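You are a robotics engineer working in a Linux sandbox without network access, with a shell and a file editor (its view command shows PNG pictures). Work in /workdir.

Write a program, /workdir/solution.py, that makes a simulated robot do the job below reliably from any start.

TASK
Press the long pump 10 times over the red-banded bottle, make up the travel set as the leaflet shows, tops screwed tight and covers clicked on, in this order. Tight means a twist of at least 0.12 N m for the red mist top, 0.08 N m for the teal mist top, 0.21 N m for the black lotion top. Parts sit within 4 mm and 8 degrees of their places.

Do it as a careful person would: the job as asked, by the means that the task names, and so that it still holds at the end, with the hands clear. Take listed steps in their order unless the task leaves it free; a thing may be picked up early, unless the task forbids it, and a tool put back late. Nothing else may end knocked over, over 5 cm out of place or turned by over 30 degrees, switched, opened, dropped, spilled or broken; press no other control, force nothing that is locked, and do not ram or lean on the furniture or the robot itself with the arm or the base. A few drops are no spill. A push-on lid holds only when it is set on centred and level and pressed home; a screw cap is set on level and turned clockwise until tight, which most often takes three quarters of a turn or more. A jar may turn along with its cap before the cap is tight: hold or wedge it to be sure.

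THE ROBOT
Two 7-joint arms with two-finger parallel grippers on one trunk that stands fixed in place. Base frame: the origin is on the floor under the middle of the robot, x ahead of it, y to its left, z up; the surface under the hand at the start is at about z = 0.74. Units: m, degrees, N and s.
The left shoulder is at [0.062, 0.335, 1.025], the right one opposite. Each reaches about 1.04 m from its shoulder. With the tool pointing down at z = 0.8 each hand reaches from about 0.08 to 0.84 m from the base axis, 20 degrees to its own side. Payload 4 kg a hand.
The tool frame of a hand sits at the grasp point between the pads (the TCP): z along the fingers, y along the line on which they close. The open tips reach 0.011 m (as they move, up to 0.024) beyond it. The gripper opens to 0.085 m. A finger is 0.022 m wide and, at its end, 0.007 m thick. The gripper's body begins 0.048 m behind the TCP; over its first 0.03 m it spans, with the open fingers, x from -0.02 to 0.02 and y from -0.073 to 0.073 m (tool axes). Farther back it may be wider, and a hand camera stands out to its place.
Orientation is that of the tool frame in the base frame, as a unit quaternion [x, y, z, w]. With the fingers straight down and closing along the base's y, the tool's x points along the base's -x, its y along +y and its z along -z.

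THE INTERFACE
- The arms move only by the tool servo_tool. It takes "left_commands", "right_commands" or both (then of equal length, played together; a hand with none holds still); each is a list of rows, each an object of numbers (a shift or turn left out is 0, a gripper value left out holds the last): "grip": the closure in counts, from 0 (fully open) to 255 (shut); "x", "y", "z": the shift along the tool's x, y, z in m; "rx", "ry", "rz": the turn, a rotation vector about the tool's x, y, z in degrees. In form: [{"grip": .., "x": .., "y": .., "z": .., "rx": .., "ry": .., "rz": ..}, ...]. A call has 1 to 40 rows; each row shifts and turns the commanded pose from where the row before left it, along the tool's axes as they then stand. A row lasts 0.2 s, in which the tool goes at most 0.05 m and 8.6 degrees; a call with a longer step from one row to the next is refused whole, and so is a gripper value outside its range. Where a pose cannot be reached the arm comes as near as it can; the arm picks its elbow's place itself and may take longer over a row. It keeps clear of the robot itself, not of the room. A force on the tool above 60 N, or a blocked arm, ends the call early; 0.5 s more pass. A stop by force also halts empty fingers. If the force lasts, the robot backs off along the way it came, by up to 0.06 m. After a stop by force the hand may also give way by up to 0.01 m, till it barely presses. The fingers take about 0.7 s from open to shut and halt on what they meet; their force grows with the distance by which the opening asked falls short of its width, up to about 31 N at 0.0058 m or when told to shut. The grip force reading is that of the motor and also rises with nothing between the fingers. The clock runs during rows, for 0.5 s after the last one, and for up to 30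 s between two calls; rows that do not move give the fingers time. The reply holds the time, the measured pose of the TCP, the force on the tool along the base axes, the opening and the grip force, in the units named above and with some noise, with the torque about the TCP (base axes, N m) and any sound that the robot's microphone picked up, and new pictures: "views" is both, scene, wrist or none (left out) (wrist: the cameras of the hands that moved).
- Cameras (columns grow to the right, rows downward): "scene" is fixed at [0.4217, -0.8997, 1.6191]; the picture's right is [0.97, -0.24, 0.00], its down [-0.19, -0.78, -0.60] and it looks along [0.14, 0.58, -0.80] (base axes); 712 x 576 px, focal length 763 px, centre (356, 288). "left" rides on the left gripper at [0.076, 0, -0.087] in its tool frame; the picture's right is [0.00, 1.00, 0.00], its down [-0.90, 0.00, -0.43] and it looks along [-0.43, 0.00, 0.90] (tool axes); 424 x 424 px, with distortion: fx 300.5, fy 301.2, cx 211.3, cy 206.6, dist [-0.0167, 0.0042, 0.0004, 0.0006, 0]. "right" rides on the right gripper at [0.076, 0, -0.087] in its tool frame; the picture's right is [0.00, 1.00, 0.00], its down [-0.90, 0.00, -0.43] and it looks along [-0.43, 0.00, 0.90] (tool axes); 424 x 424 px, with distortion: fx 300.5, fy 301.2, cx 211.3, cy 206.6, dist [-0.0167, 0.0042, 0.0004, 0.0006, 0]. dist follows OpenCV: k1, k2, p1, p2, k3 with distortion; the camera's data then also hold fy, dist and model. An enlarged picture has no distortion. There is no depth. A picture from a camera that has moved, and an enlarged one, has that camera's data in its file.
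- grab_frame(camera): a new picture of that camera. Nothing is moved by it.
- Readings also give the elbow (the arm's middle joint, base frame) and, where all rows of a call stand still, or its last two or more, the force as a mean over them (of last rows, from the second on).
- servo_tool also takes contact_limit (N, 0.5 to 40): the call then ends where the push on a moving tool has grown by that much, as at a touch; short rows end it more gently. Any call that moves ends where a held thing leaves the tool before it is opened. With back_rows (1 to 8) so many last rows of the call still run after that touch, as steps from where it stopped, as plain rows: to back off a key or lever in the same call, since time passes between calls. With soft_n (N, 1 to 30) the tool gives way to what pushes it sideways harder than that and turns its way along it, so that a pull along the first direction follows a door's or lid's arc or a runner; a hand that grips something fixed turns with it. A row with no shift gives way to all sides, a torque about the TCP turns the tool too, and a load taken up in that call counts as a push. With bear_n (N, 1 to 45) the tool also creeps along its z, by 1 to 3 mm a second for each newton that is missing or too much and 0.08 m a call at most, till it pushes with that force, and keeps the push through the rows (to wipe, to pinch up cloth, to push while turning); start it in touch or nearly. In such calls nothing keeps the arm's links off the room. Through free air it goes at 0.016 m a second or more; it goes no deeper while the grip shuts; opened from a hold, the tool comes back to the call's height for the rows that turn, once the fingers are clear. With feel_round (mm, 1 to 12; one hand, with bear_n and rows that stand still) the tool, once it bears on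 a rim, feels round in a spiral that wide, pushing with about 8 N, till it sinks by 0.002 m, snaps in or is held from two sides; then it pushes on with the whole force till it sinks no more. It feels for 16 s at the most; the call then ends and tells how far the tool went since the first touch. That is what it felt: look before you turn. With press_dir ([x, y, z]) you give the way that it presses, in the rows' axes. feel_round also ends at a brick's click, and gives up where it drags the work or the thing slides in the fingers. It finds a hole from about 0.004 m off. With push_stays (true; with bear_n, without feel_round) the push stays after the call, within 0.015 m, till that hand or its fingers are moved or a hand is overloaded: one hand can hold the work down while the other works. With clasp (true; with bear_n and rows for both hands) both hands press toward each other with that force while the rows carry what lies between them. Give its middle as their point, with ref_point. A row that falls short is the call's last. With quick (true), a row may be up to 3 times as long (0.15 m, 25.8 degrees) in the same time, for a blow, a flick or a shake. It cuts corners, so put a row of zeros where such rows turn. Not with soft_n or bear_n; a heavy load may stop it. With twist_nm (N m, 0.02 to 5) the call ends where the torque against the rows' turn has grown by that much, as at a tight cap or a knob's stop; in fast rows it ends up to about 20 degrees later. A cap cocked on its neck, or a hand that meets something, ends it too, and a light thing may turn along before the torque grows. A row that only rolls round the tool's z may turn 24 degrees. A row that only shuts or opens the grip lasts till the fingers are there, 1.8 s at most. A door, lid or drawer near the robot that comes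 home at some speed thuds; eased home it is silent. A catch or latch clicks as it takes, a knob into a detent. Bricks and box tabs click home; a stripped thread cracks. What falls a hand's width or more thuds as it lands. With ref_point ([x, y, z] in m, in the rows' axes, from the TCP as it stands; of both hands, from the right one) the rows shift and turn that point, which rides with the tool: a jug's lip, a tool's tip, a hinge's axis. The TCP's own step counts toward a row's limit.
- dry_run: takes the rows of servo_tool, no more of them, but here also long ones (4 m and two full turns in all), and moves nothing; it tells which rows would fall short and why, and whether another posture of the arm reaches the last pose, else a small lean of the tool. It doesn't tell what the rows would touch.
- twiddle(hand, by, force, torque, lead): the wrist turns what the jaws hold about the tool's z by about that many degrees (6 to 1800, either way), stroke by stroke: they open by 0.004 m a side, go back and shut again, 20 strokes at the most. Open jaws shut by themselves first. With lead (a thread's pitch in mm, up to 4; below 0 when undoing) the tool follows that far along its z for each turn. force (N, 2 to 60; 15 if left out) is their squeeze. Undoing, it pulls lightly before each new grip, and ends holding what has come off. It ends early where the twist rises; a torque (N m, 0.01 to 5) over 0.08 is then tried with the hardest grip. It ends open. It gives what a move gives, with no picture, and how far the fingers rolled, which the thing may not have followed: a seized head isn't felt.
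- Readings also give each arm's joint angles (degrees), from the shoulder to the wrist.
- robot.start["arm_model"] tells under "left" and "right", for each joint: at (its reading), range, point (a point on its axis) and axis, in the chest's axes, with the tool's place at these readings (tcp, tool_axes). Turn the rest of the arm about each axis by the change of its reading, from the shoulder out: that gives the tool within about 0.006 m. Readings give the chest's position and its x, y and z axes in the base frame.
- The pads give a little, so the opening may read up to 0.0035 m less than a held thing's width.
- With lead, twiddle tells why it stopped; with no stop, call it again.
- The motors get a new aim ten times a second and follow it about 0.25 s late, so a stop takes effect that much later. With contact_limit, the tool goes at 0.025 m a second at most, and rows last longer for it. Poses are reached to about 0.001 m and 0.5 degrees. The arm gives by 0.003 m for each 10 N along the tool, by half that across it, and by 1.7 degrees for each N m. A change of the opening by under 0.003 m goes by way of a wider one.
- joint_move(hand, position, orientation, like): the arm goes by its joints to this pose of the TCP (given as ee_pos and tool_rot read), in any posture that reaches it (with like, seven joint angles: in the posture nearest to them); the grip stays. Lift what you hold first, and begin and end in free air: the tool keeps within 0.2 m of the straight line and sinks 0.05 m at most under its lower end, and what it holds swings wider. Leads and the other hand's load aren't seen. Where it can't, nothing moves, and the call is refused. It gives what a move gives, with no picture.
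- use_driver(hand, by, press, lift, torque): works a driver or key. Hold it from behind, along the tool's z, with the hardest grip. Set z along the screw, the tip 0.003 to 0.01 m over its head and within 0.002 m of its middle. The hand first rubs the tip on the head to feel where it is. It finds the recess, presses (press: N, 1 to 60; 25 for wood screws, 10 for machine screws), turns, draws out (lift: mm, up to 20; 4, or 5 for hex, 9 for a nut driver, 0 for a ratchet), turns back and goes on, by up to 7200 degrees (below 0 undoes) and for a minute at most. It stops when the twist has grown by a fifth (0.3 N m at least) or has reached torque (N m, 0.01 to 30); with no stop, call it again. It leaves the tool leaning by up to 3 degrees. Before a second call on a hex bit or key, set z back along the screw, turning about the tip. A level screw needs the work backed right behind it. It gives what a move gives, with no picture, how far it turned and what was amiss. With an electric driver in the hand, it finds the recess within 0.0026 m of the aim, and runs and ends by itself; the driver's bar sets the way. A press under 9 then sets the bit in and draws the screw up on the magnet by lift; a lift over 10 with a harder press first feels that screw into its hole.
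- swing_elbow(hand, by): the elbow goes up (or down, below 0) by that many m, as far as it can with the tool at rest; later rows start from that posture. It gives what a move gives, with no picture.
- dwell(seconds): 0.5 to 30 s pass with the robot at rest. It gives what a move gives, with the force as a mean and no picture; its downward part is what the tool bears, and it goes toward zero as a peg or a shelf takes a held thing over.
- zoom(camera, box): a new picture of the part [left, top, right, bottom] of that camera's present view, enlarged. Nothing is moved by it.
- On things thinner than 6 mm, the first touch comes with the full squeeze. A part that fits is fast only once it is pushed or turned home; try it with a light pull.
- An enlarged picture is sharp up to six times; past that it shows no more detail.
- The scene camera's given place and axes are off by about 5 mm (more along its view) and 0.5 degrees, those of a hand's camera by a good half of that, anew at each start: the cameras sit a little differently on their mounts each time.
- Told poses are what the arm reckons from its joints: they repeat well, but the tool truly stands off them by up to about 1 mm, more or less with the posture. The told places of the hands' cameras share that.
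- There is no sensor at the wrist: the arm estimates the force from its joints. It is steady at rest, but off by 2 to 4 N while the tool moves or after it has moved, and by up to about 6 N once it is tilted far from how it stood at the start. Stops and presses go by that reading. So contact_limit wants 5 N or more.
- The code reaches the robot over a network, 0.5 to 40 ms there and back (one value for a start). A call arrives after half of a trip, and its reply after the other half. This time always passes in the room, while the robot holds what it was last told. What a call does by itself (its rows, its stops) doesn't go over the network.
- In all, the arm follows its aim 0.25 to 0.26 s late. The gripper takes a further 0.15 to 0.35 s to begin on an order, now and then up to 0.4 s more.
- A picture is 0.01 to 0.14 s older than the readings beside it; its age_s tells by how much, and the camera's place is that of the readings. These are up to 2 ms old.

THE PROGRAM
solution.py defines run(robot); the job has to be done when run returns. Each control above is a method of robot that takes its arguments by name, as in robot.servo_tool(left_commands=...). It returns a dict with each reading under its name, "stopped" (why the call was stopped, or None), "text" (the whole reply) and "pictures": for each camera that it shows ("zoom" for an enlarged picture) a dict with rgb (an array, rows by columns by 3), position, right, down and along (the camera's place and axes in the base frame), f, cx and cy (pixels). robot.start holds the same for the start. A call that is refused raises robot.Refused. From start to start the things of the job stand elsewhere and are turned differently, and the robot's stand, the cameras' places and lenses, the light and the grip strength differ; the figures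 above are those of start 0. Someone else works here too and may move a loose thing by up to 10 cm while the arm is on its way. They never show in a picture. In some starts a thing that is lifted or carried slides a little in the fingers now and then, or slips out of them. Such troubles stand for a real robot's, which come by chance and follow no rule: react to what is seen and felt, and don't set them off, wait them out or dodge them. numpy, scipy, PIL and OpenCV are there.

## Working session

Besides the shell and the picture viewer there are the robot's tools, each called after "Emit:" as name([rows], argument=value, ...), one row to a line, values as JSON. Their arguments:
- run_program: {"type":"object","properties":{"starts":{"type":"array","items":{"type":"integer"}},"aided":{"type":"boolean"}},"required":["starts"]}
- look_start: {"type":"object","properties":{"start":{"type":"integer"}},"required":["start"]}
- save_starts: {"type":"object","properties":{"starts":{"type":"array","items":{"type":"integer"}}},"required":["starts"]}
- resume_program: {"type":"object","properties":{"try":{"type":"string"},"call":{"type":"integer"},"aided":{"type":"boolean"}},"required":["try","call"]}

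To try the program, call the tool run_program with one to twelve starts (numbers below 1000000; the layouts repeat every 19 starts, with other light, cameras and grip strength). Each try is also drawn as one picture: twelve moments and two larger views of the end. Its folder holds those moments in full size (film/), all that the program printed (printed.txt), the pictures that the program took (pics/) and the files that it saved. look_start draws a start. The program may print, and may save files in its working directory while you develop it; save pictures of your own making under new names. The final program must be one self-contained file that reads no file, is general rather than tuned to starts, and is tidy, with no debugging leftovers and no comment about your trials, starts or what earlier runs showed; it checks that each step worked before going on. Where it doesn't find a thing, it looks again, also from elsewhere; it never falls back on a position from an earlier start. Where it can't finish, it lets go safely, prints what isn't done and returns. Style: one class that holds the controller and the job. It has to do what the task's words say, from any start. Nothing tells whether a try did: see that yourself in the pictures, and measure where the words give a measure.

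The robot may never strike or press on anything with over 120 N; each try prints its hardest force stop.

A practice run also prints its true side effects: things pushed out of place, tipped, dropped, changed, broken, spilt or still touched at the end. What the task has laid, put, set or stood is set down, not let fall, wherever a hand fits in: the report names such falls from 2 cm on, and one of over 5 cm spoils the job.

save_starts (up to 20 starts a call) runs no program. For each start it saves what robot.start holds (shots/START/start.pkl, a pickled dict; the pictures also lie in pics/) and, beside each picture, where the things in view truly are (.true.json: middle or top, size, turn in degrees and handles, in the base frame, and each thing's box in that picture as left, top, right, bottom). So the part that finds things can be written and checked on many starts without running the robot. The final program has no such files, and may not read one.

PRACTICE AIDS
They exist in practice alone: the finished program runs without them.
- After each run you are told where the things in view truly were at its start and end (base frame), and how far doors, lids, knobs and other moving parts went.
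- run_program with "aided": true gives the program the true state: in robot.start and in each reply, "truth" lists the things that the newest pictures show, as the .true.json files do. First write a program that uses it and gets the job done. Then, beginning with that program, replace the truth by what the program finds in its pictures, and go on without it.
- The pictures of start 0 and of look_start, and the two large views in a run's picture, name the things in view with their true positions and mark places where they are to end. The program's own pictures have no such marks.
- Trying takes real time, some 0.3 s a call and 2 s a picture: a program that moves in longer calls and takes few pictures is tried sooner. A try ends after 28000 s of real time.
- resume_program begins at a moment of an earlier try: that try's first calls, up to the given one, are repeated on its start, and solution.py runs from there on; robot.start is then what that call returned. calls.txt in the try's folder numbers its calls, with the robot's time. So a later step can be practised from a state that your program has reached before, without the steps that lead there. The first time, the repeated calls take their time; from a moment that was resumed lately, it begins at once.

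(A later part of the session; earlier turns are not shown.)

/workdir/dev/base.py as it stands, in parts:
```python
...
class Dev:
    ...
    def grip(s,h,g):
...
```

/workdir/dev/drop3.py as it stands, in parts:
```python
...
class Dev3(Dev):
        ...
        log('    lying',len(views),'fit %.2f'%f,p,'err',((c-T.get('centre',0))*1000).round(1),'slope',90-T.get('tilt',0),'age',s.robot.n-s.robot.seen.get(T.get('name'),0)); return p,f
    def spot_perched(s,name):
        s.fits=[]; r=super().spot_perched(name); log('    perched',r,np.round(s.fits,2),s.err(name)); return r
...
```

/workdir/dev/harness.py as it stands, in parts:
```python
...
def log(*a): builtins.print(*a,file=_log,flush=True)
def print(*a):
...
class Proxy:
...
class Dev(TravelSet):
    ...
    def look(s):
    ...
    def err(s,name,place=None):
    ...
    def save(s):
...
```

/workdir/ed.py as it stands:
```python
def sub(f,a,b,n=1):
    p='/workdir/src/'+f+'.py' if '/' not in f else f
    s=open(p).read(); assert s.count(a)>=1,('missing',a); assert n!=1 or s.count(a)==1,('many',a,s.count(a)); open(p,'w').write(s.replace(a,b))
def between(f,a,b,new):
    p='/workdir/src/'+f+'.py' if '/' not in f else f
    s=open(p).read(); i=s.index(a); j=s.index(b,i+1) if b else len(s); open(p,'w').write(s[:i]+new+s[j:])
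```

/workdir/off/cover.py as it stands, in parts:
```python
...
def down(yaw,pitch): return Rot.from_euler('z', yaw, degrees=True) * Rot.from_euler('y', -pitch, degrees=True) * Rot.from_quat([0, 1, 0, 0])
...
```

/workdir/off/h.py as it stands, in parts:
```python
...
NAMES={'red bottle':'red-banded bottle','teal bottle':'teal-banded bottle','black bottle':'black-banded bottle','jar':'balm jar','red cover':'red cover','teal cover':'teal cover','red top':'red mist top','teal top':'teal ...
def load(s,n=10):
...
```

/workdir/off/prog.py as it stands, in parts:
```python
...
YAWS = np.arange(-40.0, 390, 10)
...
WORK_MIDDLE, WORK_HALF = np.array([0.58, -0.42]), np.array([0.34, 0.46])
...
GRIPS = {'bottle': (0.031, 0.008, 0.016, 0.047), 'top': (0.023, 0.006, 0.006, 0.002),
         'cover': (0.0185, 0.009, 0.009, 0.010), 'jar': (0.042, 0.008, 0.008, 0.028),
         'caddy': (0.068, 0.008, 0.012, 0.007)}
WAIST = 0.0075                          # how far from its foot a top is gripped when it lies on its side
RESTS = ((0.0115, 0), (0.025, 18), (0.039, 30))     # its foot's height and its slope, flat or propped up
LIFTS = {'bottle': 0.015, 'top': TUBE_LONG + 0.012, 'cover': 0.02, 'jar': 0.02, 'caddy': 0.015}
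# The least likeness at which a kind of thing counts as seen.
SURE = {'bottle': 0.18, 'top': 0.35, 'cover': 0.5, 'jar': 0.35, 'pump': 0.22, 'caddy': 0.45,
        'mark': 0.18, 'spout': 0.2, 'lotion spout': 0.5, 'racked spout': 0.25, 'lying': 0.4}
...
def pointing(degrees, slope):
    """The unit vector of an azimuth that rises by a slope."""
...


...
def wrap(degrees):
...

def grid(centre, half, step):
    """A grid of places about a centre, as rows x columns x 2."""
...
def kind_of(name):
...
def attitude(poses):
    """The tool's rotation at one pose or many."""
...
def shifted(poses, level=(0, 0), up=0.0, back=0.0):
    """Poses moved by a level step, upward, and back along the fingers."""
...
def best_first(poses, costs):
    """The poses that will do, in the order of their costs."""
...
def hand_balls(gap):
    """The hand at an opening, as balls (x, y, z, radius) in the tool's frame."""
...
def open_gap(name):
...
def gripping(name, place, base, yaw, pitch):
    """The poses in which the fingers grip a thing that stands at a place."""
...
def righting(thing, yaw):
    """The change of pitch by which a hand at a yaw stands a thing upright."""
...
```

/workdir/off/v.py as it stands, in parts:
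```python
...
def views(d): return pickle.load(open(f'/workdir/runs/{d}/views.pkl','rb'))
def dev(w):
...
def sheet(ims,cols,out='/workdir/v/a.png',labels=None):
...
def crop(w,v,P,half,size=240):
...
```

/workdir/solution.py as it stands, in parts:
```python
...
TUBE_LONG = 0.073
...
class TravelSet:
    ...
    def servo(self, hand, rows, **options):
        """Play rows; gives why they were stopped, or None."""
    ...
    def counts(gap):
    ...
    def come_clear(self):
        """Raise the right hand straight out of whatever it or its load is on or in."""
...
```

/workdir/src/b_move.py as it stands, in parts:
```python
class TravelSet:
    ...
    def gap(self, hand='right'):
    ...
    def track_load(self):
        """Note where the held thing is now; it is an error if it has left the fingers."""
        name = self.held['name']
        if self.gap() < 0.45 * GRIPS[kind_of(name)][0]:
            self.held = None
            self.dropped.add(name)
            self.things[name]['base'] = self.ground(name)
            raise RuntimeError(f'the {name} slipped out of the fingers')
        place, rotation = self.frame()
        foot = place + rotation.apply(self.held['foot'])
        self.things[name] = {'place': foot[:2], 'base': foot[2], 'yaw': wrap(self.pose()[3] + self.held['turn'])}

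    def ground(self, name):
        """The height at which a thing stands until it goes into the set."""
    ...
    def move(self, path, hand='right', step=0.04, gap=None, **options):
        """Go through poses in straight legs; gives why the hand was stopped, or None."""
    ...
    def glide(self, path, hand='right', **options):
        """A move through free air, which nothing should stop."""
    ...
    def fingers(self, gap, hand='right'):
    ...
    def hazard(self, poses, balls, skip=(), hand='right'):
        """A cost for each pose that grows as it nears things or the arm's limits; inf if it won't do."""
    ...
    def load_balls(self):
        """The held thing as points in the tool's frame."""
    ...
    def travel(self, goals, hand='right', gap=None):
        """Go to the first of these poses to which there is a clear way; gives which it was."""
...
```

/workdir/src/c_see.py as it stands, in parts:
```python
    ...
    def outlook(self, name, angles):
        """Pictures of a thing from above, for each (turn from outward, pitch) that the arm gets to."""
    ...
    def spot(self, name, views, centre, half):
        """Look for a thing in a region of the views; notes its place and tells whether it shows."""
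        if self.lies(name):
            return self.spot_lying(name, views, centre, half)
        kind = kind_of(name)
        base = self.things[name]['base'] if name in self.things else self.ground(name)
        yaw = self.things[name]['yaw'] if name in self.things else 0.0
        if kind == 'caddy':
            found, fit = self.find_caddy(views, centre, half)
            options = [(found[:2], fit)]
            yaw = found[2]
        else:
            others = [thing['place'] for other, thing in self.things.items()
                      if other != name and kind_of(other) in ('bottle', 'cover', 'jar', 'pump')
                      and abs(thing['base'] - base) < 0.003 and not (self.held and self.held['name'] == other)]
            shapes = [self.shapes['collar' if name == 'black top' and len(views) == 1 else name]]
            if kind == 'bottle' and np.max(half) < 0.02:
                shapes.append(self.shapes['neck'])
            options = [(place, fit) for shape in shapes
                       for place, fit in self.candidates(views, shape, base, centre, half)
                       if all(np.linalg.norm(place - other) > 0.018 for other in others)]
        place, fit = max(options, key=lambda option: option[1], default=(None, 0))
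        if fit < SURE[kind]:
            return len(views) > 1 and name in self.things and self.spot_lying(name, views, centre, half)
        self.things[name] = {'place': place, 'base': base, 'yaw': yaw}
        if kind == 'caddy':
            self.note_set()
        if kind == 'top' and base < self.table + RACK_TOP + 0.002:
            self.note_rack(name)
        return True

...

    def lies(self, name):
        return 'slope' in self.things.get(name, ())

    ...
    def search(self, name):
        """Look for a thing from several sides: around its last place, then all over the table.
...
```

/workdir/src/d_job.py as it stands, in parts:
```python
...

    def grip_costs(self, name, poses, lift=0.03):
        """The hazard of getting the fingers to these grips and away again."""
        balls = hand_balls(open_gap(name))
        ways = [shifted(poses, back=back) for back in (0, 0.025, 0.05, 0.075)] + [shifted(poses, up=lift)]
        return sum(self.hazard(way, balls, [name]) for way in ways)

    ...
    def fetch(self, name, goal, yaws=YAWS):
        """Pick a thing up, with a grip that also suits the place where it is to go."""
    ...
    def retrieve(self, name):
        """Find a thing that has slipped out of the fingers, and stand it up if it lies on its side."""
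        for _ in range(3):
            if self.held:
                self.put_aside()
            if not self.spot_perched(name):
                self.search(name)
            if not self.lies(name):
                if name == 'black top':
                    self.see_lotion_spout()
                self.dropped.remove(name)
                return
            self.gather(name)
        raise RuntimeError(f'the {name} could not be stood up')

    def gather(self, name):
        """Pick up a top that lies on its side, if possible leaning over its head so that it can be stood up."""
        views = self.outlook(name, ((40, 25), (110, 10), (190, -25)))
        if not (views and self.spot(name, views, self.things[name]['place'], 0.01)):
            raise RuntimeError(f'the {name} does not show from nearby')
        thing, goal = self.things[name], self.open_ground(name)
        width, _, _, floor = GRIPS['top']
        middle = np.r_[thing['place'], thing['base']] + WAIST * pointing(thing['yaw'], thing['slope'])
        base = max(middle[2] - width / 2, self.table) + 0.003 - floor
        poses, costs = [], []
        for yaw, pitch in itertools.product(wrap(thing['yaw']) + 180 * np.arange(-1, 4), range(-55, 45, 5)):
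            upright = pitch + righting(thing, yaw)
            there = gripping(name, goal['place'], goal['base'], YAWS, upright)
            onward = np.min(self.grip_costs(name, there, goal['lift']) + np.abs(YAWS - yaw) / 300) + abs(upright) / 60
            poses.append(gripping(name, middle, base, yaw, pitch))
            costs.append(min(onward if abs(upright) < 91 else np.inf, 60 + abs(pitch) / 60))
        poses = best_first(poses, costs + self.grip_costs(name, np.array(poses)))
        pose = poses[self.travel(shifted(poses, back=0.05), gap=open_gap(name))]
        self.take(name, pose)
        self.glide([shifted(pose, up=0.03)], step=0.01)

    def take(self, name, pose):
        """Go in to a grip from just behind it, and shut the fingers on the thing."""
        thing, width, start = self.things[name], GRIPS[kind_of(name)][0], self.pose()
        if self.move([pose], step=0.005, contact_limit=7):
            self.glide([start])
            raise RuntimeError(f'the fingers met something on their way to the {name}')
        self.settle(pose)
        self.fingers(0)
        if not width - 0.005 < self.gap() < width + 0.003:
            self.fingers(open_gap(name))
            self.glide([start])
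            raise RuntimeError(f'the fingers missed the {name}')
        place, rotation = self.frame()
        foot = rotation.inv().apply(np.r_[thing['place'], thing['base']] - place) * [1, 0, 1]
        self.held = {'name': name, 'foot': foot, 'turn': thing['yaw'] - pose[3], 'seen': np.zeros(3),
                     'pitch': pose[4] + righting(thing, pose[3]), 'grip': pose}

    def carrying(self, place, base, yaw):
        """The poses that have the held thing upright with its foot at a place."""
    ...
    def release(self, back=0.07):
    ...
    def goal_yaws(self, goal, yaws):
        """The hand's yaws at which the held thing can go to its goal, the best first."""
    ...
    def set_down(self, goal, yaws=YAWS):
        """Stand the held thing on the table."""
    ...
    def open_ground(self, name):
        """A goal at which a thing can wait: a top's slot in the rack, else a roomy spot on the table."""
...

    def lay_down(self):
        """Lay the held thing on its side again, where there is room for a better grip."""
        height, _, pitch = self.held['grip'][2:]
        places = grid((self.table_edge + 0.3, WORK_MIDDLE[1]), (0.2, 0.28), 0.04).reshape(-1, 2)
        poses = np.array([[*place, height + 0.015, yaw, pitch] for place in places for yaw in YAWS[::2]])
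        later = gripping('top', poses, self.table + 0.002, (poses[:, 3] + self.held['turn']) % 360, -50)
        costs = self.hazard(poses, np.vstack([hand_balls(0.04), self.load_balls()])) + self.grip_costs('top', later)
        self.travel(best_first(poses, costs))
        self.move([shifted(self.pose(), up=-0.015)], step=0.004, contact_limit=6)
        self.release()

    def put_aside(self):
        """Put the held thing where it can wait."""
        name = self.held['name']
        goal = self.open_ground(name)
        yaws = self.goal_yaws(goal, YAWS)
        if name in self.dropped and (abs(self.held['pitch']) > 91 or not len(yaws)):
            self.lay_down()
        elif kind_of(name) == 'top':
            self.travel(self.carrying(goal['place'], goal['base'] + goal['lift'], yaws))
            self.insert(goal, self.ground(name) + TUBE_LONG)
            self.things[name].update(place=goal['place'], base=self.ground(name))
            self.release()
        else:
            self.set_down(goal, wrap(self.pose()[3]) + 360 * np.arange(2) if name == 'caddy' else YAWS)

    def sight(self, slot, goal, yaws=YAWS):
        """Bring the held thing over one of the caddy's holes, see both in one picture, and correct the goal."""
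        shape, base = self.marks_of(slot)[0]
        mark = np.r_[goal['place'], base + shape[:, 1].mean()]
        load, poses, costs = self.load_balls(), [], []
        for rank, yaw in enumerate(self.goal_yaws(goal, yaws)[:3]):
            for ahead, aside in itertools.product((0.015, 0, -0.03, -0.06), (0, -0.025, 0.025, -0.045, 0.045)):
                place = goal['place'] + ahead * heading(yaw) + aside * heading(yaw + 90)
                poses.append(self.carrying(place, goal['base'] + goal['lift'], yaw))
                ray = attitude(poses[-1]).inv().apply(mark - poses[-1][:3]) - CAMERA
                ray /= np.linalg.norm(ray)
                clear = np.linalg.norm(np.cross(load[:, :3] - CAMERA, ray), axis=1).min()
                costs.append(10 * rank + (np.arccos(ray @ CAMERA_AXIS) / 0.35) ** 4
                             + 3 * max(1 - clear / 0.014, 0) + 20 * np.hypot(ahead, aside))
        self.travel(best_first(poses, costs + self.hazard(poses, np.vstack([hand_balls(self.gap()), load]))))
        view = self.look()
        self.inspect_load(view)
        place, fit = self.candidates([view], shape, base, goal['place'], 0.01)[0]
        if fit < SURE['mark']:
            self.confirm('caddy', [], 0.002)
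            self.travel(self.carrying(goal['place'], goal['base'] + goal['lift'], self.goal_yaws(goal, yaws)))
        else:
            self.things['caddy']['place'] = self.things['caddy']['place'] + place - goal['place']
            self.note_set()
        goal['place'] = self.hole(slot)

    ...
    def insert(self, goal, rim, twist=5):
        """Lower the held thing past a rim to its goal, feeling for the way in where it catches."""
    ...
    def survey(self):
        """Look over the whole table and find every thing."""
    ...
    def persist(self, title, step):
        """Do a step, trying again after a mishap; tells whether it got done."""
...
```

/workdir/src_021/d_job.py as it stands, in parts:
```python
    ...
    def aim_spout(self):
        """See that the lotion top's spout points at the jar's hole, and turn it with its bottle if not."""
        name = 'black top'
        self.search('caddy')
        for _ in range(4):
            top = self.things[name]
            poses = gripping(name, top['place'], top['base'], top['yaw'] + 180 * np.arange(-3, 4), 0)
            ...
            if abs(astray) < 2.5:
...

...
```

```bash
cd /workdir && for s in 4 17; do echo "---- $s"; n=$(grep -n "DROP red top" runs/031_start$s/log.txt | cut -d: -f1); sed -n "$n,+62p" runs/031_start$s/log.txt | grep -v "views=wrist" | sed 's/ j \[.*\]//; s/ F \[.*\] Tz \S*//' | cut -c1-170 | head -48; done
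```

```text
---- 4
DROP red top lined red top err [-0.8  0.1] tilt 0 z [0.773, 0.867]/0.8437 yaw 172.0/172 (age 0)
  #285 405.6 r1  [ 0.6436 -0.3397  0.8746] y237.8 p-19.9 g 0.0356  
      ~ IN HAND red mist top [-1.9  6.2 10.1] [0.653, -0.337, 0.809] yaw 170.0 tilt 11
  #286 407.4 r6  [ 0.6437 -0.3397  0.8747] y237.8 p-19.9 g 0.0356  
   cpu 1.3
!!! the red top: the red top slipped out of the fingers (forced, lined)
  #287 409.3 l1  [ 0.6396 -0.3233  0.7979] y128.3 p-79.8 g 0.0384  
  #288 411.4 l4  [ 0.6065 -0.2811  0.8066] y128.3 p-79.8 g 0.0384  
== 7 the red top  call 288 clock 411.4
  #290 416.2 r21  [ 0.6473 -0.3739  0.9569] y90.0 p10.1 g 0.0852  
  #293 418.7 r6  [ 0.6527 -0.3411  0.9612] y129.7 p0.1 g 0.0852  
  #296 421.3 r6  [ 0.6231 -0.3299  0.9584] y170.2 p-10.3 g 0.0852  
    perched True [0.47] red top err [-8.1  3.4] tilt 11 z [0.761, 0.858]/0.8303 yaw 170.0/172 (age 0)
  #299 424.6 r9  [ 0.6448 -0.3339  0.9309] y240.2 p0.4 g 0.036  
    spot True fit 0.47 red top err [-8.3  1.4] tilt 11 z [0.761, 0.858]/0.8303 yaw 170.0/172 (age 0)
  #302 426.2 r1  [ 0.645  -0.3359  0.9168] y240.0 p0.2 g 0.036  
  #303 429.5 r13 conta=7 [ 0.6444 -0.3356  0.8564] y240.0 p-0.3 g 0.036  
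  #304 430.2 r1  [ 0.6447 -0.3354  0.8569] y240.0 p0.2 g 0.036  
  #305 431.3 r1  [ 0.6447 -0.3355  0.8568] y240.0 p0.2 g 0.0244  
  #307 433.8 r6  [ 0.6447 -0.3361  0.9422] y240.1 p0.2 g 0.0244  
  #309 434.6 r1  [ 0.6394 -0.3465  0.9521] y237.8 p-0.4 g 0.0244  
    load red top err [-7.3  0.5] tilt 11 z [0.856, 0.953]/0.9253 yaw 168.0/170 (age 0) slid 0.0 seen [-1.3 -0.3  0. ]
    sight shift [ 0.7 -0.4] fit 0.56 [ 0.6479 -0.3348]
  #312 436.2 l1  [ 0.6097 -0.2852  0.8065] y127.7 p-80.1 g 0.0384  
  #313 437.1 l2  [ 0.6216 -0.3018  0.8023] y127.7 p-79.9 g 0.0384  
  #314 438.8 l6 conta=7 [ 0.6402 -0.3238  0.7977] y127.9 p-79.7 g 0.0384  
  #315 439.5 l1  [ 0.6393 -0.3249  0.798 ] y128.2 p-80.2 g 0.0384  
  #316 440.3 l1  [ 0.6393 -0.3248  0.7978] y128.3 p-80.3 g 0.0384  
  #317 441.0 l1  [ 0.6408 -0.3245  0.7976] y128.2 p-80.2 g 0.0384  
  #318 441.7 l1  [ 0.6391 -0.3249  0.7976] y128.3 p-80.3 g 0.0384  
  #319 443.0 l1  [ 0.6394 -0.3248  0.7981] y128.2 p-80.2 g 0.0308  
  #321 443.9 r1  [ 0.6396 -0.3476  0.9534] y237.8 p-0.2 g 0.0244  
    load red top err [-7.2  1.4] tilt 11 z [0.857, 0.954]/0.9264 yaw 168.0/170 (age 0) slid 0.0 seen [-1.3 -0.3  0. ]
    sight shift [-1.2 -1.1] fit 0.63 [ 0.6467 -0.3359]
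  #323 445.4 r1  [ 0.647  -0.3368  0.9527] y237.8 p0.3 g 0.0244  
  #324 449.1 r17 conta=7 [ 0.6484 -0.3365  0.8839] y237.6 p-0.2 g 0.0244 stopped in row 16 (right hand): the force on the tool changed by as much as was asked; the 
      ~ IN HAND red mist top [2.  0.5 0.2] [0.658, -0.336, 0.837] yaw 165.0 tilt 14
   cpu 1.1
!!! the red top: the red top met something on its way down
  #325 450.9 r6  [ 0.6476 -0.3359  0.9453] y238.0 p-0.1 g 0.0244  
      ~ IN HAND red mist top [-0.8 -0.7  0.2] [0.655, -0.335, 0.898] yaw 166.0 tilt 11
  #326 452.4 l1  [ 0.6388 -0.3243  0.798 ] y128.4 p-80.5 g 0.0384  
  #327 453.7 l4  [ 0.6055 -0.2821  0.8072] y128.3 p-80.5 g 0.0384  
!!! the red top: the right hand has no clear way
== 7 the red top  call 327 clock 453.7
  #329 454.5 r1  [ 0.6387 -0.3485  0.9528] y237.6 p0.2 g 0.0244  
    load red top err [-8.  -0.3] tilt 12 z [0.857, 0.954]/0.9261 yaw 166.0/170 (age 0) slid 0.0 seen [-1.3 -0.3  0. ]
    sight shift [0.2 0.7] fit 0.58 [ 0.6469 -0.3352]
---- 17
DROP red top lined red top err [0.9 0.6] tilt 0 z [0.769, 0.863]/0.8426 yaw 160.0/159 (age 0)
  #279 410.5 r1  [ 0.5872 -0.2973  0.8703] y238.0 p-9.8 g 0.0356  
      ~ IN HAND red mist top [3.2 1.2 7.9] [0.592, -0.292, 0.809] yaw 162.0 tilt 10
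  #280 412.3 r6  [ 0.5872 -0.2973  0.8703] y238.0 p-9.8 g 0.0356  
   cpu 0.8
!!! the red top: the red top slipped out of the fingers (forced, lined)
  #281 413.5 l1  [ 0.5813 -0.2833  0.7971] y128.0 p-79.9 g 0.0389  
  #282 414.9 l4  [ 0.5484 -0.2401  0.8072] y128.0 p-79.9 g 0.0389  
== 7 the red top  call 282 clock 414.9
  #284 419.8 r21  [ 0.5918 -0.3341  0.9567] y94.4 p10.1 g 0.0853  
  #287 422.4 r6  [ 0.595  -0.2994  0.9609] y134.4 p0.2 g 0.0853  
  #290 425.0 r6  [ 0.5646 -0.2918  0.9586] y174.5 p-10.3 g 0.0853  
    perched True [0.5] red top err [-5.8 -1.6] tilt 10 z [0.76, 0.858]/0.8302 yaw 162.0/159 (age 0)
  #293 427.6 r5  [ 0.5866 -0.2939  0.9316] y210.3 p0.2 g 0.0356  
    spot True fit 0.72 red top err [-6.7 -4.2] tilt 10 z [0.76, 0.858]/0.8302 yaw 162.0/159 (age 0)
  #296 429.2 r1  [ 0.5852 -0.2964  0.9169] y210.1 p-0.2 g 0.0356  
  #297 432.4 r13 conta=7 [ 0.5853 -0.2961  0.8555] y209.8 p0.1 g 0.0356  
  #298 433.1 r1  [ 0.5852 -0.2963  0.8564] y209.8 p0.1 g 0.0356  
  #299 434.3 r1  [ 0.5852 -0.2963  0.8566] y209.8 p0.1 g 0.0224  
  #301 436.8 r6  [ 0.5849 -0.2967  0.9413] y210.3 p0.0 g 0.0224  
  #303 439.0 r8  [ 0.5816 -0.3062  0.9516] y237.4 p-0.2 g 0.0224  
    load red top err [-4.4 -7. ] tilt 10 z [0.856, 0.954]/0.9257 yaw -170.0/-173 (age 0) slid 0.0 seen [-0.3 -0.5  0. ]
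    sight shift [-0.6 -0.5] fit 0.59 [ 0.5884 -0.2945]
  #306 440.8 l1  [ 0.5504 -0.2454  0.8063] y127.5 p-79.9 g 0.0389  
  #307 441.7 l1  [ 0.5625 -0.261   0.8024] y127.5 p-79.9 g 0.0389  
  #308 443.4 l6 conta=7 [ 0.5808 -0.2841  0.7968] y128.1 p-80.0 g 0.0389  
  #309 444.2 l1  [ 0.581  -0.2841  0.798 ] y127.5 p-79.9 g 0.0389  
  #310 445.3 l1  [ 0.58   -0.2838  0.7981] y127.5 p-79.6 g 0.03  
  #312 446.2 r1  [ 0.5802 -0.308   0.9527] y237.9 p-0.2 g 0.0224  
    load red top err [-3.7 -6.8] tilt 10 z [0.857, 0.955]/0.9264 yaw -170.0/-173 (age 0) slid 0.0 seen [-0.3 -0.5  0. ]
    sight shift [-0.6 -0.9] fit 0.59 [ 0.5878 -0.2954]
  #314 447.7 r1  [ 0.5874 -0.2954  0.9521] y237.9 p0.5 g 0.0224  
  #315 450.9 r17 conta=7 [ 0.5873 -0.2946  0.8985] y237.9 p-0.3 g 0.0224 stopped in row 13 (right hand): the force on the tool changed by as much as was asked; the 
   cpu 1.0
!!! the red top: the red top met something on its way down
  #316 452.5 r5  [ 0.5873 -0.2956  0.9445] y237.9 p-0.1 g 0.0224  
  #317 453.7 l1  [ 0.5801 -0.2839  0.7975] y127.4 p-79.6 g 0.0389  
  #318 455.2 l4  [ 0.5477 -0.241   0.8079] y127.5 p-79.6 g 0.0389  
  #320 458.1 r11  [ 0.6783 -0.1439  0.9386] y269.8 p0.2 g 0.0224  
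  #321 458.8 r1  [ 0.678  -0.1442  0.9385] y269.8 p0.2 g 0.0224  
  #322 459.9 r3 conta=7 [ 0.6782 -0.143   0.9247] y269.8 p-0.4 g 0.0224  
  #323 460.7 r1  [ 0.6792 -0.1439  0.9247] y269.8 p0.1 g 0.0224  
  #324 461.4 r1  [ 0.6792 -0.1441  0.9247] y269.8 p0.1 g 0.0224  
  #325 462.2 r1  [ 0.678  -0.1439  0.925 ] y269.8 p0.1 g 0.0224  
  #326 463.7 r20 conta=6 [ 0.6778 -0.1433  0.9134] y269.8 p0.2 g 0.0224 stopped in row 5 (right hand): the force on the tool changed by as much as was asked; the  
    lower left 0.0596 red top err [ 0.9 -8.2] tilt 10 z [0.817, 0.915]/0.8870 yaw -138.0/-141 (age 0)
  #327 464.4 r1  [ 0.6781 -0.1434  0.9132] y269.8 p0.1 g 0.0224  
  #328 467.0 r10  [ 0.6782 -0.1439  0.9133] y269.8 p-0.3 g 0.0224  
```

```bash
cd /workdir && for s in 10 11 16; do echo "---- $s"; n=$(grep -n "DROP .* top" runs/031_start$s/log.txt | cut -d: -f1 | head -1); sed -n "$n,+110p" runs/031_start$s/log.txt | grep -E "lying|perched|!!!|LAY|unwind|IN HAND|dry|~|conta" | sed 's/ j \[.*\]//; s/ F \[.*\] Tz \S*//' | cut -c1-150 | head -16; done; export PYTHONPATH=$PYTHONPATH:off OMP_NUM_THREADS=1; cat > off/q.py <<'E'
from v import *
ims=[]
for s,n in ((10,'teal top'),(11,'red top'),(16,'teal top')):
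    W=views(f'031_start{s}'); ids=[i for i,w in enumerate(W) if 'slope' in w['things'].get(n,{}) and not w['held']][:3]
    for i in ids:
        t,v=dev(W[i]); th=t.things[n]; im,M=crop(W[i],v,np.r_[th['place'],th['base']],130,300); ims.append(im)
    print(s,ids,th)
sheet(ims,3)
E
python3 off/q.py
```

```text
---- 10
      ~ IN HAND teal mist top [-14.2  75.2 143.5] [0.457, -0.363, 0.756] yaw -82.0 tilt 96
      ~ IN HAND teal mist top [-38.3  68.2  -3. ] [0.485, -0.436, 0.752] yaw -64.0 tilt 90
!!! the teal top: the teal top slipped out of the fingers (forced, sight)
    perched False [0. 0. 0. 0. 0. 0.] teal top err [-91.  111.3] tilt 90 z [0.737, 0.766]/0.8212 yaw -64.0/-174 (age 0)
    lying 3 fit 0.50 [ 0.5077 -0.425   0.7504 27.4507 -0.4069] err [-0.4 -1.  -1.4] slope 0 age 0
    lying 3 fit 0.60 [ 0.5065 -0.4257  0.7517 27.0321 -3.6056] err [-1.7 -1.5  1.4] slope 0 age 0
!!! the teal top: the right hand has no clear way
    unwind
    perched False [] teal top err [21.5 10.3] tilt 90 z [0.737, 0.766]/0.7517 yaw -64.0/27 (age 0)
    lying 3 fit 0.54 [ 0.5066 -0.4252  0.7519 27.4891 -4.5091] err [-1.4 -1.2  1.9] slope 0 age 0
    lying 3 fit 0.59 [ 0.507  -0.4256  0.752  27.2284 -3.4423] err [-1.1 -1.5  1.6] slope 0 age 0
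!!! the teal top: the right hand has no clear way
    perched False [] teal top err [22.  10.4] tilt 90 z [0.737, 0.766]/0.7520 yaw -64.0/27 (age 0)
    lying 3 fit 0.56 [ 0.5067 -0.4247  0.7512 27.7808 -4.3064] err [-1.2 -0.8  1.2] slope 0 age 0
    lying 3 fit 0.60 [ 0.5062 -0.4263  0.7524 26.9477 -3.859 ] err [-1.9 -2.1  2.2] slope 0 age 0
!!! the teal top: the right hand has no clear way
---- 11
      ~ IN HAND red mist top [ 39.1 152.  130.5] [0.719, -0.293, 0.753] yaw 101.0 tilt 86
      ~ IN HAND red mist top [11.8 33.4  2.5] [0.754, -0.293, 0.752] yaw 87.0 tilt 90
!!! the red top: the red top slipped out of the fingers (forced, lifted)
    perched False [] red top err [-200.3   -5.4] tilt 90 z [0.737, 0.766]/0.8214 yaw 87.0/177 (age 0)
    lying 3 fit 0.29 [  0.6979  -0.3031   0.7765 182.3208   9.4128] err [-30.5  -9.1  20.2] slope 0 age 0
    lying 14 fit 0.77 [  0.7298  -0.2897   0.7491 176.7746  -0.0929] err [ 1.7  1.9 -2.8] slope 0 age 0
    lying 3 fit 0.74 [  0.7282  -0.2924   0.7542 177.6592   1.2967] err [ 0.1 -0.5  1.6] slope 0 age 0
!!! the red top: the right hand has no clear way
    unwind
    perched False [] red top err [-25.8   0.6] tilt 90 z [0.737, 0.766]/0.7542 yaw 87.0/178 (age 0)
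    lying 3 fit 0.80 [  0.7292  -0.2919   0.7533 176.9961   0.8847] err [ 1.1 -0.2  0.9] slope 0 age 0
    lying 3 fit 0.76 [  0.7297  -0.2915   0.7522 176.5125  -0.7222] err [ 1.7 -0.1  0.5] slope 0 age 0
!!! the red top: the right hand has no clear way
    perched False [] red top err [-24.3   1.5] tilt 90 z [0.737, 0.766]/0.7522 yaw 87.0/177 (age 0)
    lying 3 fit 0.79 [  0.7296  -0.2915   0.7525 176.7264  -0.1118] err [1.6 0.  0.5] slope 0 age 0
    lying 3 fit 0.77 [  0.7292  -0.2913   0.7525 176.4868   0.2575] err [1.2 0.1 0.4] slope 0 age 0
---- 16
      ~ IN HAND teal mist top [-36.2   0.1 103.7] [0.427, -0.419, 0.791] yaw -171.0 tilt 16
!!! the teal top: the teal top slipped out of the fingers (forced, sight)
    perched False [0.01 0.   0.   0.   0.   0.  ] teal top err [11.5 13.9] tilt 16 z [0.741, 0.84]/0.8204 yaw -171.0/-179 (age 0)
  #336 486.4 r13 conta=7 [ 0.4341 -0.4089  0.8483] y219.9 p10.1 g 0.036  
  #348 496.4 l6 conta=7 [ 0.4402 -0.3824  0.797 ] y120.1 p-80.0 g 0.0391  
  #357 505.0 r17 conta=7 [ 0.4487 -0.3905  0.9045] y230.2 p9.7 g 0.0228 stopped in row 12 (right hand): the force on the tool changed by as much as wa
!!! the teal top: the teal top met something on its way down
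  #364 512.5 r3 conta=7 [ 0.4347 -0.4087  0.9261] y209.7 p9.9 g 0.0228  
  #367 518.4 r20 conta=6 [ 0.4346 -0.4096  0.8485] y209.6 p10.1 g 0.0228  
      ~ red-banded bottle [0.405, -0.418, 0.791] -> [0.404, -0.414, 0.791] yaw -104.0 tilt 0
      ~ red mist top [0.405, -0.418, 0.799] -> [0.404, -0.414, 0.799] yaw -23.0 tilt 0
  #384 540.7 r13 conta=7 [ 0.4376 -0.4131  0.8481] y219.8 p10.1 g 0.0355  
  #397 551.8 l7 conta=7 [ 0.4394 -0.3784  0.7965] y120.6 p-80.0 g 0.0391  
  #404 559.9 r17 conta=7 [ 0.4468 -0.3895  0.8801] y230.0 p10.4 g 0.0221 stopped in row 17 (right hand): the force on the tool changed by as much as w
      ~ IN HAND teal mist top [-1.3  0.3 -0.2] [0.435, -0.402, 0.822] yaw -169.0 tilt 22
!!! the teal top: the teal top met something on its way down
10 [65, 66, 67] {'place': array([ 0.5077, -0.425 ]), 'base': np.float64(0.7503780554303823), 'yaw': np.float64(27.450699336024982), 'slope': np.float64(-0.40691105533223104)}
11 [45, 46, 47] {'place': array([ 0.7298, -0.2897]), 'base': np.float64(0.7491448710331792), 'yaw': np.float64(176.77460972302129), 'slope': np.float64(-0.09294825686105712)}
16 [] {'place': array([ 0.7298, -0.2897]), 'base': np.float64(0.7491448710331792), 'yaw': np.float64(176.77460972302129), 'slope': np.float64(-0.09294825686105712)}
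```

View /workdir/v/a.png

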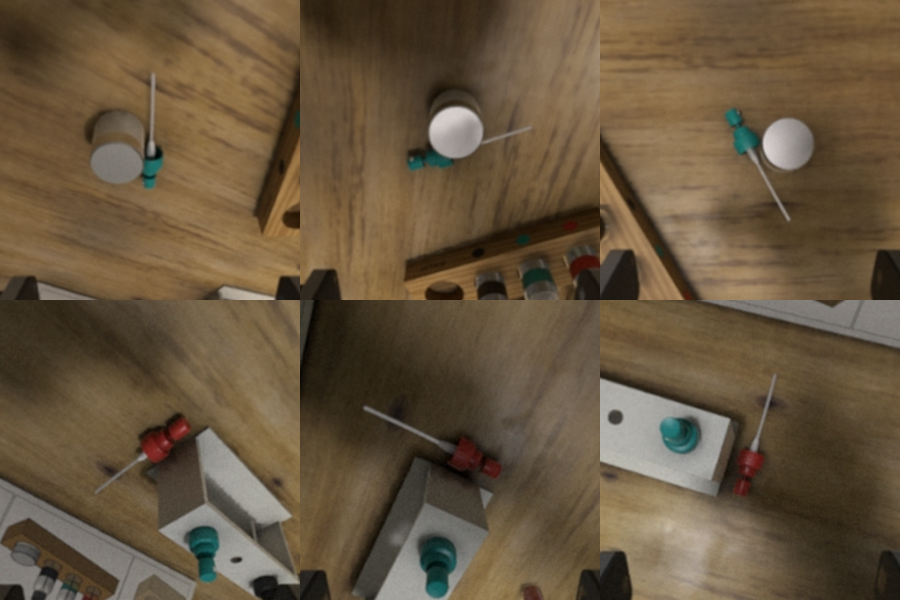

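```bash
cd /workdir && python3 - <<'E'
from ed import *
sub('a_head',"""         'caddy': (0.068, 0.008, 0.012, 0.007)}
WAIST = 0.0075                          # how far from its foot a top is gripped when it lies on its side
RESTS = ((0.0115, 0), (0.025, 18), (0.039, 30))     # its foot's height and its slope, flat or propped up
""","""         'caddy': (0.068, 0.008, 0.012, 0.007), 'tube': (0.003, 0.005, 0.006, 0.002)}
# The ways in which a fallen top may rest, flat or propped up: the height of its foot, and its slope.
RESTS = ((0.0115, 0), (0.025, 18), (0.039, 30), (0.056, 48), (0.07, 70))
# Where it may then be gripped, in order of choice: the part, and how far from the foot.
HANDLES = (('top', 0.0075), ('tube', -0.028), ('tube', -0.042), ('tube', -0.056))
""")
between('c_see',"    def spot_perched(","    def lies(","")
sub('c_see',"""        if fit < SURE[kind]:
            return len(views) > 1 and""","""        astray = kind == 'top' and name in self.dropped and np.linalg.norm(place - self.slots[name]) > 0.008
        if fit < SURE[kind] or astray:
            return len(views) > 1 and""")
sub('c_see',"default=(None, 0))","default=(centre, 0))")
sub('d_job',"""            if not self.spot_perched(name):
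                self.search(name)
""","""            self.search(name)
""")
between('d_job',"    def gather(","    def take(",'''    def lying_grips(self, name, part, along):
        """The poses to grip a fallen top in, first those that lean over its head so that it can be stood up."""
        thing, goal = self.things[name], self.open_ground(name)
        middle = np.r_[thing['place'], thing['base']] + along * pointing(thing['yaw'], thing['slope'])
        base = max(middle[2] - RESTS[0][0], self.table) + 0.001
        poses, costs = [], []
        for yaw, pitch in itertools.product(wrap(thing['yaw']) + 180 * np.arange(-1, 4), range(-55, 45, 5)):
            upright, onward = pitch + righting(thing, yaw), np.inf
            if part == 'top' and abs(upright) < 91:
                there = gripping(name, goal['place'], goal['base'], YAWS, upright)
                onward = np.min(self.grip_costs(name, there, goal['lift']) + np.abs(YAWS - yaw) / 300)
            poses.append(gripping(part, middle, base, yaw, pitch))
            costs.append(min(onward + abs(upright) / 60, 60 + abs(pitch) / 20))
        return best_first(poses, costs + self.grip_costs(name, np.array(poses), part=part))

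    def gather(self, name):
        """Pick up a fallen top, by its tube if there is no room for the fingers at its collar."""
        views = self.outlook(name, ((40, 25), (110, 10), (190, -25)))
        if not (views and self.spot(name, views, self.things[name]['place'], 0.01)):
            raise RuntimeError(f'the {name} does not show from nearby')
        for part, along in HANDLES:
            poses = self.lying_grips(name, part, along)
            with contextlib.suppress(RuntimeError):
                pose = poses[self.travel(shifted(poses, back=0.05), gap=open_gap(part))]
                self.take(name, pose, part)
                break
        else:
            raise RuntimeError(f'the fingers do not get at the {name}')
        self.glide([shifted(pose, up=0.03)], step=0.01)

''')
sub('d_job','''    def grip_costs(self, name, poses, lift=0.03):
        """The hazard of getting the fingers to these grips and away again."""
        balls = hand_balls(open_gap(name))''','''    def grip_costs(self, name, poses, lift=0.03, part=None):
        """The hazard of getting the fingers to these grips and away again."""
        balls = hand_balls(open_gap(part or name))''')
sub('d_job','''    def take(self, name, pose):
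        """Go in to a grip from just behind it, and shut the fingers on the thing."""
        thing, width, start = self.things[name], GRIPS[kind_of(name)][0], self.pose()''','''    def take(self, name, pose, part=None):
        """Go in to a grip from just behind it, and shut the fingers on the thing."""
        part = part or kind_of(name)
        thing, width, start = self.things[name], GRIPS[part][0], self.pose()''')
sub('d_job',"""            self.fingers(open_gap(name))
            self.glide([start])""","""            self.fingers(open_gap(part))
            self.glide([start])""")
sub('d_job',"""        self.held = {'name': name, 'foot': foot, 'turn': thing['yaw'] - pose[3], 'seen': np.zeros(3),
                     'pitch': pose[4] + righting(thing, pose[3]), 'grip': pose}""","""        self.held = {'name': name, 'part': part, 'grip': pose, 'foot': foot, 'seen': np.zeros(3),
                     'turn': thing['yaw'] - pose[3], 'pitch': pose[4] + righting(thing, pose[3])}""")
sub('b_move',"if self.gap() < 0.45 * GRIPS[kind_of(name)][0]:","if self.gap() < 0.5 * GRIPS[self.held['part']][0] - 0.002:")
between('d_job',"    def lay_down(","    def put_aside(",'''    def lay_down(self):
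        """Lay the held top on its side again, where there is room for a better grip."""
        height, _, pitch = self.held['grip'][2:]
        places = grid((self.table_edge + 0.3, WORK_MIDDLE[1]), (0.2, 0.28), 0.04).reshape(-1, 2)
        poses = np.array([[*place, height + 0.015, yaw, pitch] for place in places for yaw in YAWS[::2]])
        feet = poses[:, :3] + attitude(poses).apply(self.held['foot'])
        later = gripping('top', feet, self.table + 0.002, (poses[:, 3] + self.held['turn']) % 360, -50)
        costs = self.hazard(poses, np.vstack([hand_balls(0.04), self.load_balls()])) + self.grip_costs('top', later)
        self.travel(best_first(poses, costs))
        self.move([shifted(self.pose(), up=-0.015)], step=0.004, contact_limit=6)
        self.release()

''')
sub('d_job',"if name in self.dropped and (abs(self.held['pitch']) > 91 or not len(yaws)):","if name in self.dropped and (self.held['part'] == 'tube' or abs(self.held['pitch']) > 91 or not len(yaws)):")
E
export PYTHONPATH=$PYTHONPATH:off OMP_NUM_THREADS=1; cat > off/q.py <<'E'
from v import *
import copy
ims=[]
for s,n in ((10,'teal top'),(11,'red top'),(16,'teal top')):
    W=views(f'031_start{s}')
    ids=[i for i,w in enumerate(W) if 'slope' in w['things'].get(n,{}) and not w['held']][:3]
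    if s==16:
        k=[i for i,w in enumerate(W) if w['title']=='the teal top' and not w['held'] and (w['truth'].get('teal mist top') or {}).get('tilt',0)>10]; ids=k[3:6]
    i=int([f for f in range(16) if os.path.exists(f'runs/031_start{s}/state{f:02d}.pkl')][-1])
    _,st=pickle.load(open(f'runs/031_start{s}/state{i:02d}.pkl','rb'))
    t,_=dev(W[ids[0]]); t.clutter,t.slots,t.table_edge=st['clutter'],st['slots'],st['table_edge']; t.dropped={n}
    t.now={'left_ee_pos':[0.4,0.4,1.1],'left_tool_rot':[0,1,0,0],'left_finger_gap':0.04}
    V=[dev(W[i])[1] for i in ids]
    t0=time.time(); ok=t.spot(n,V,t.things[n]['place'],0.14); th=t.things[n]; T=W[ids[0]]['truth'][NAMES[n]]
    print(s,ok,th,'%.1fs'%(time.time()-t0),'true',T['centre'],T['tilt'], 'mine',np.r_[th['place'],th['base']]-0.026*pointing(th['yaw'],th.get('slope',90)))
    for part,along in HANDLES:
        P=t.lying_grips(n,part,along); print('  ',part,along,len(P),P[:2].round(3).tolist())
E
python3 off/q.py
```

```text
10 True {'place': array([ 0.5065, -0.4258]), 'base': np.float64(0.7515970487716082), 'yaw': np.float64(27.020143792453077), 'slope': np.float64(-3.517337630904584)} 3.6s true [0.485, -0.436, 0.752] 90 mine [ 0.4833 -0.4376  0.7532]
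   top 0.0075 0 []
   tube -0.028 0 []
   tube -0.042 17 [[0.462, -0.448, 0.772, 207.02, -25.0], [0.462, -0.448, 0.772, 27.02, 25.0]]
   tube -0.056 27 [[0.455, -0.452, 0.772, 207.02, -5.0], [0.455, -0.452, 0.772, 27.02, 5.0]]
11 True {'place': array([ 0.7282, -0.2924]), 'base': np.float64(0.7541488659866087), 'yaw': np.float64(177.63505355128095), 'slope': np.float64(1.1205020978608107)} 3.0s true [0.754, -0.293, 0.752] 90 mine [ 0.7541 -0.2935  0.7536]
   top 0.0075 0 []
   tube -0.028 0 []
   tube -0.042 0 []
   tube -0.056 6 [[0.783, -0.295, 0.77, 177.635, -5.0], [0.783, -0.295, 0.77, 357.635, 5.0]]
16 True {'place': array([ 0.4309, -0.4102]), 'base': np.float64(0.8164986537463654), 'yaw': np.float64(52.32423055822443), 'slope': np.float64(76.55776199647364)} 3.2s true [0.426, -0.419, 0.791] 16 mine [ 0.4272 -0.415   0.7912]
   top 0.0075 11 [[0.438, -0.401, 0.841, 52.324, -35.0], [0.438, -0.401, 0.841, 232.324, 35.0]]
   tube -0.028 0 []
   tube -0.042 0 []
   tube -0.056 0 []
```

```bash
cd /workdir && python3 - <<'E'
from ed import *
between('d_job',"    def lay_down(","    def sight(",'''    def lay_down(self):
        """Lay the held top on the table, where there is room for a better grip."""
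        height, _, pitch = self.held['grip'][2:]
        places = grid((self.table_edge + 0.3, WORK_MIDDLE[1]), (0.2, 0.28), 0.04).reshape(-1, 2)
        poses = np.array([[*place, height + 0.015, yaw, pitch] for place in places for yaw in YAWS[::2]])
        feet = poses[:, :3] + attitude(poses).apply(self.held['foot'])
        later = gripping('top', feet, self.table + 0.002, (poses[:, 3] + self.held['turn']) % 360, -50)
        costs = self.hazard(poses, np.vstack([hand_balls(0.04), self.load_balls()])) + self.grip_costs('top', later)
        self.travel(best_first(poses, costs))
        self.move([shifted(self.pose(), up=-0.024)], step=0.004, contact_limit=6)
        self.dropped.add(self.held['name'])
        self.release()

    def put_aside(self):
        """Put the held thing where it can wait; a top that doesn't go into the rack is laid down."""
        name = self.held['name']
        goal = self.open_ground(name)
        if kind_of(name) != 'top':
            self.set_down(goal, wrap(self.pose()[3]) + 360 * np.arange(2) if name == 'caddy' else YAWS)
            return
        yaws = self.goal_yaws(goal, YAWS)
        self.held['tries'] += 1
        if self.held['part'] == 'tube' or abs(self.held['pitch']) > 91 or not len(yaws) or self.held['tries'] > 2:
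            self.lay_down()
            return
        self.travel(self.carrying(goal['place'], goal['base'] + goal['lift'], yaws))
        self.insert(goal, self.ground(name) + TUBE_LONG)
        self.things[name].update(place=goal['place'], base=self.ground(name))
        self.release()

''')
sub('d_job',"'grip': pose, 'foot': foot, 'seen': np.zeros(3),","'grip': pose, 'foot': foot, 'seen': np.zeros(3), 'tries': 0,")
sub('c_see',"""        base = self.things[name]['base'] if name in self.things else self.ground(name)
""","""        base = self.things[name]['base'] if name in self.things and name not in self.dropped else self.ground(name)
""")
sub('b_move',"""            self.things[name]['base'] = self.ground(name)
""","""            self.things[name]['base'] = self.ground(name)
""")
sub('d_job',"""        for _ in range(3):
            if self.held:""","""        for _ in range(4):
            if self.held:""")
E
sed -n '/def retrieve/,/def lying_grips/p' src/d_job.py
cat > dev/drop4.py <<'E'
class Dev4(Dev):
    def find_lying(s,name,views,centre,half):
        p,f=super().find_lying(name,views,centre,half); T=s.robot.T.get(NAMES[name],{})
        c=p[:3]-0.026*pointing(p[3],p[4])
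        log('    lying',len(views),'fit %.2f'%f,p,'err',((c-T.get('centre',0))*1000).round(1),'slope',90-T.get('tilt',0),'age',s.robot.n-s.robot.seen.get(T.get('name'),0)); return p,f
    def unwind(s):
        log('    unwind'); super().unwind()
    def lay_down(s):
        log('    LAY DOWN',s.held['part'],s.held['pitch'],s.held['tries']); super().lay_down()
    def take(s,name,pose,part=None):
        log('    TAKE',name,part,pose); super().take(name,pose,part)
def begin(robot):
    job=Dev4(Proxy(robot,0)); job.robot.job=job; return job
def run(robot):
    job=begin(robot); job.title='survey'; job.survey(); rng=np.random.default_rng(SEED+int(abs(robot.start['right_ee_pos'][0])*1e4))
    for name in ['red top','black top','teal top']:
        try:
            job.title='drop '+name; log('==',job.title)
            home=dict(job.things[name],lift=0.085,aside=True); home['base']+=0.007
            if not job.persist('first fetch',lambda:job.fetch(name,home)): break
            p0=job.things[name]['place']; aim=np.array([0.47,-0.38])+rng.uniform(-.08,.08,2)
            d=(aim-p0)/np.linalg.norm(aim-p0); far=rng.uniform(0.0,0.2); yaw=job.pose()[3]
            job.travel(np.vstack([job.carrying(p0+far*d,job.table+h,yaw+np.array([0,20,-20.])) for h in (0.175,0.21)]))
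            rows=job.rows('right',[shifted(job.pose(),0.06*d)],0.012,8); rows[0]['grip']=job.counts(open_gap(name))
            job.servo('right',rows); job.servo('right',[{}]*8); job.look(); log('DROP',name,'far %.2f'%far,job.err(name))
            job.things[name]['place']=job.things[name]['place']
            try: job.fingers(0)
            except RuntimeError as e: log(e)
            job.title='recover '+name; log('==',job.title)
            ok=job.persist(job.title,lambda:job.fetch(name,home))
            log('RECOVERED',name,ok,job.err(name))
            if job.held:
                job.title='back '+name; job.persist(job.title,lambda:job.held and job.put_aside()); job.look(); log('BACK',job.err(name))
        except Exception: log(traceback.format_exc()); job.held=None; job.come_clear()
        job.save()
    print('done')
SEED=1
E
./build.sh solution.py dev/harness.py dev/drop4.py && python3 -m py_compile solution.py
```

```text
    def retrieve(self, name):
        """Find a thing that has slipped out of the fingers, and stand it up if it lies on its side."""
        for _ in range(4):
            if self.held:
                self.put_aside()
            self.search(name)
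            if not self.lies(name):
                if name == 'black top':
                    self.see_lotion_spout()
                self.dropped.remove(name)
                return
            self.gather(name)
        raise RuntimeError(f'the {name} could not be stood up')

    def lying_grips(self, name, part, along):
```

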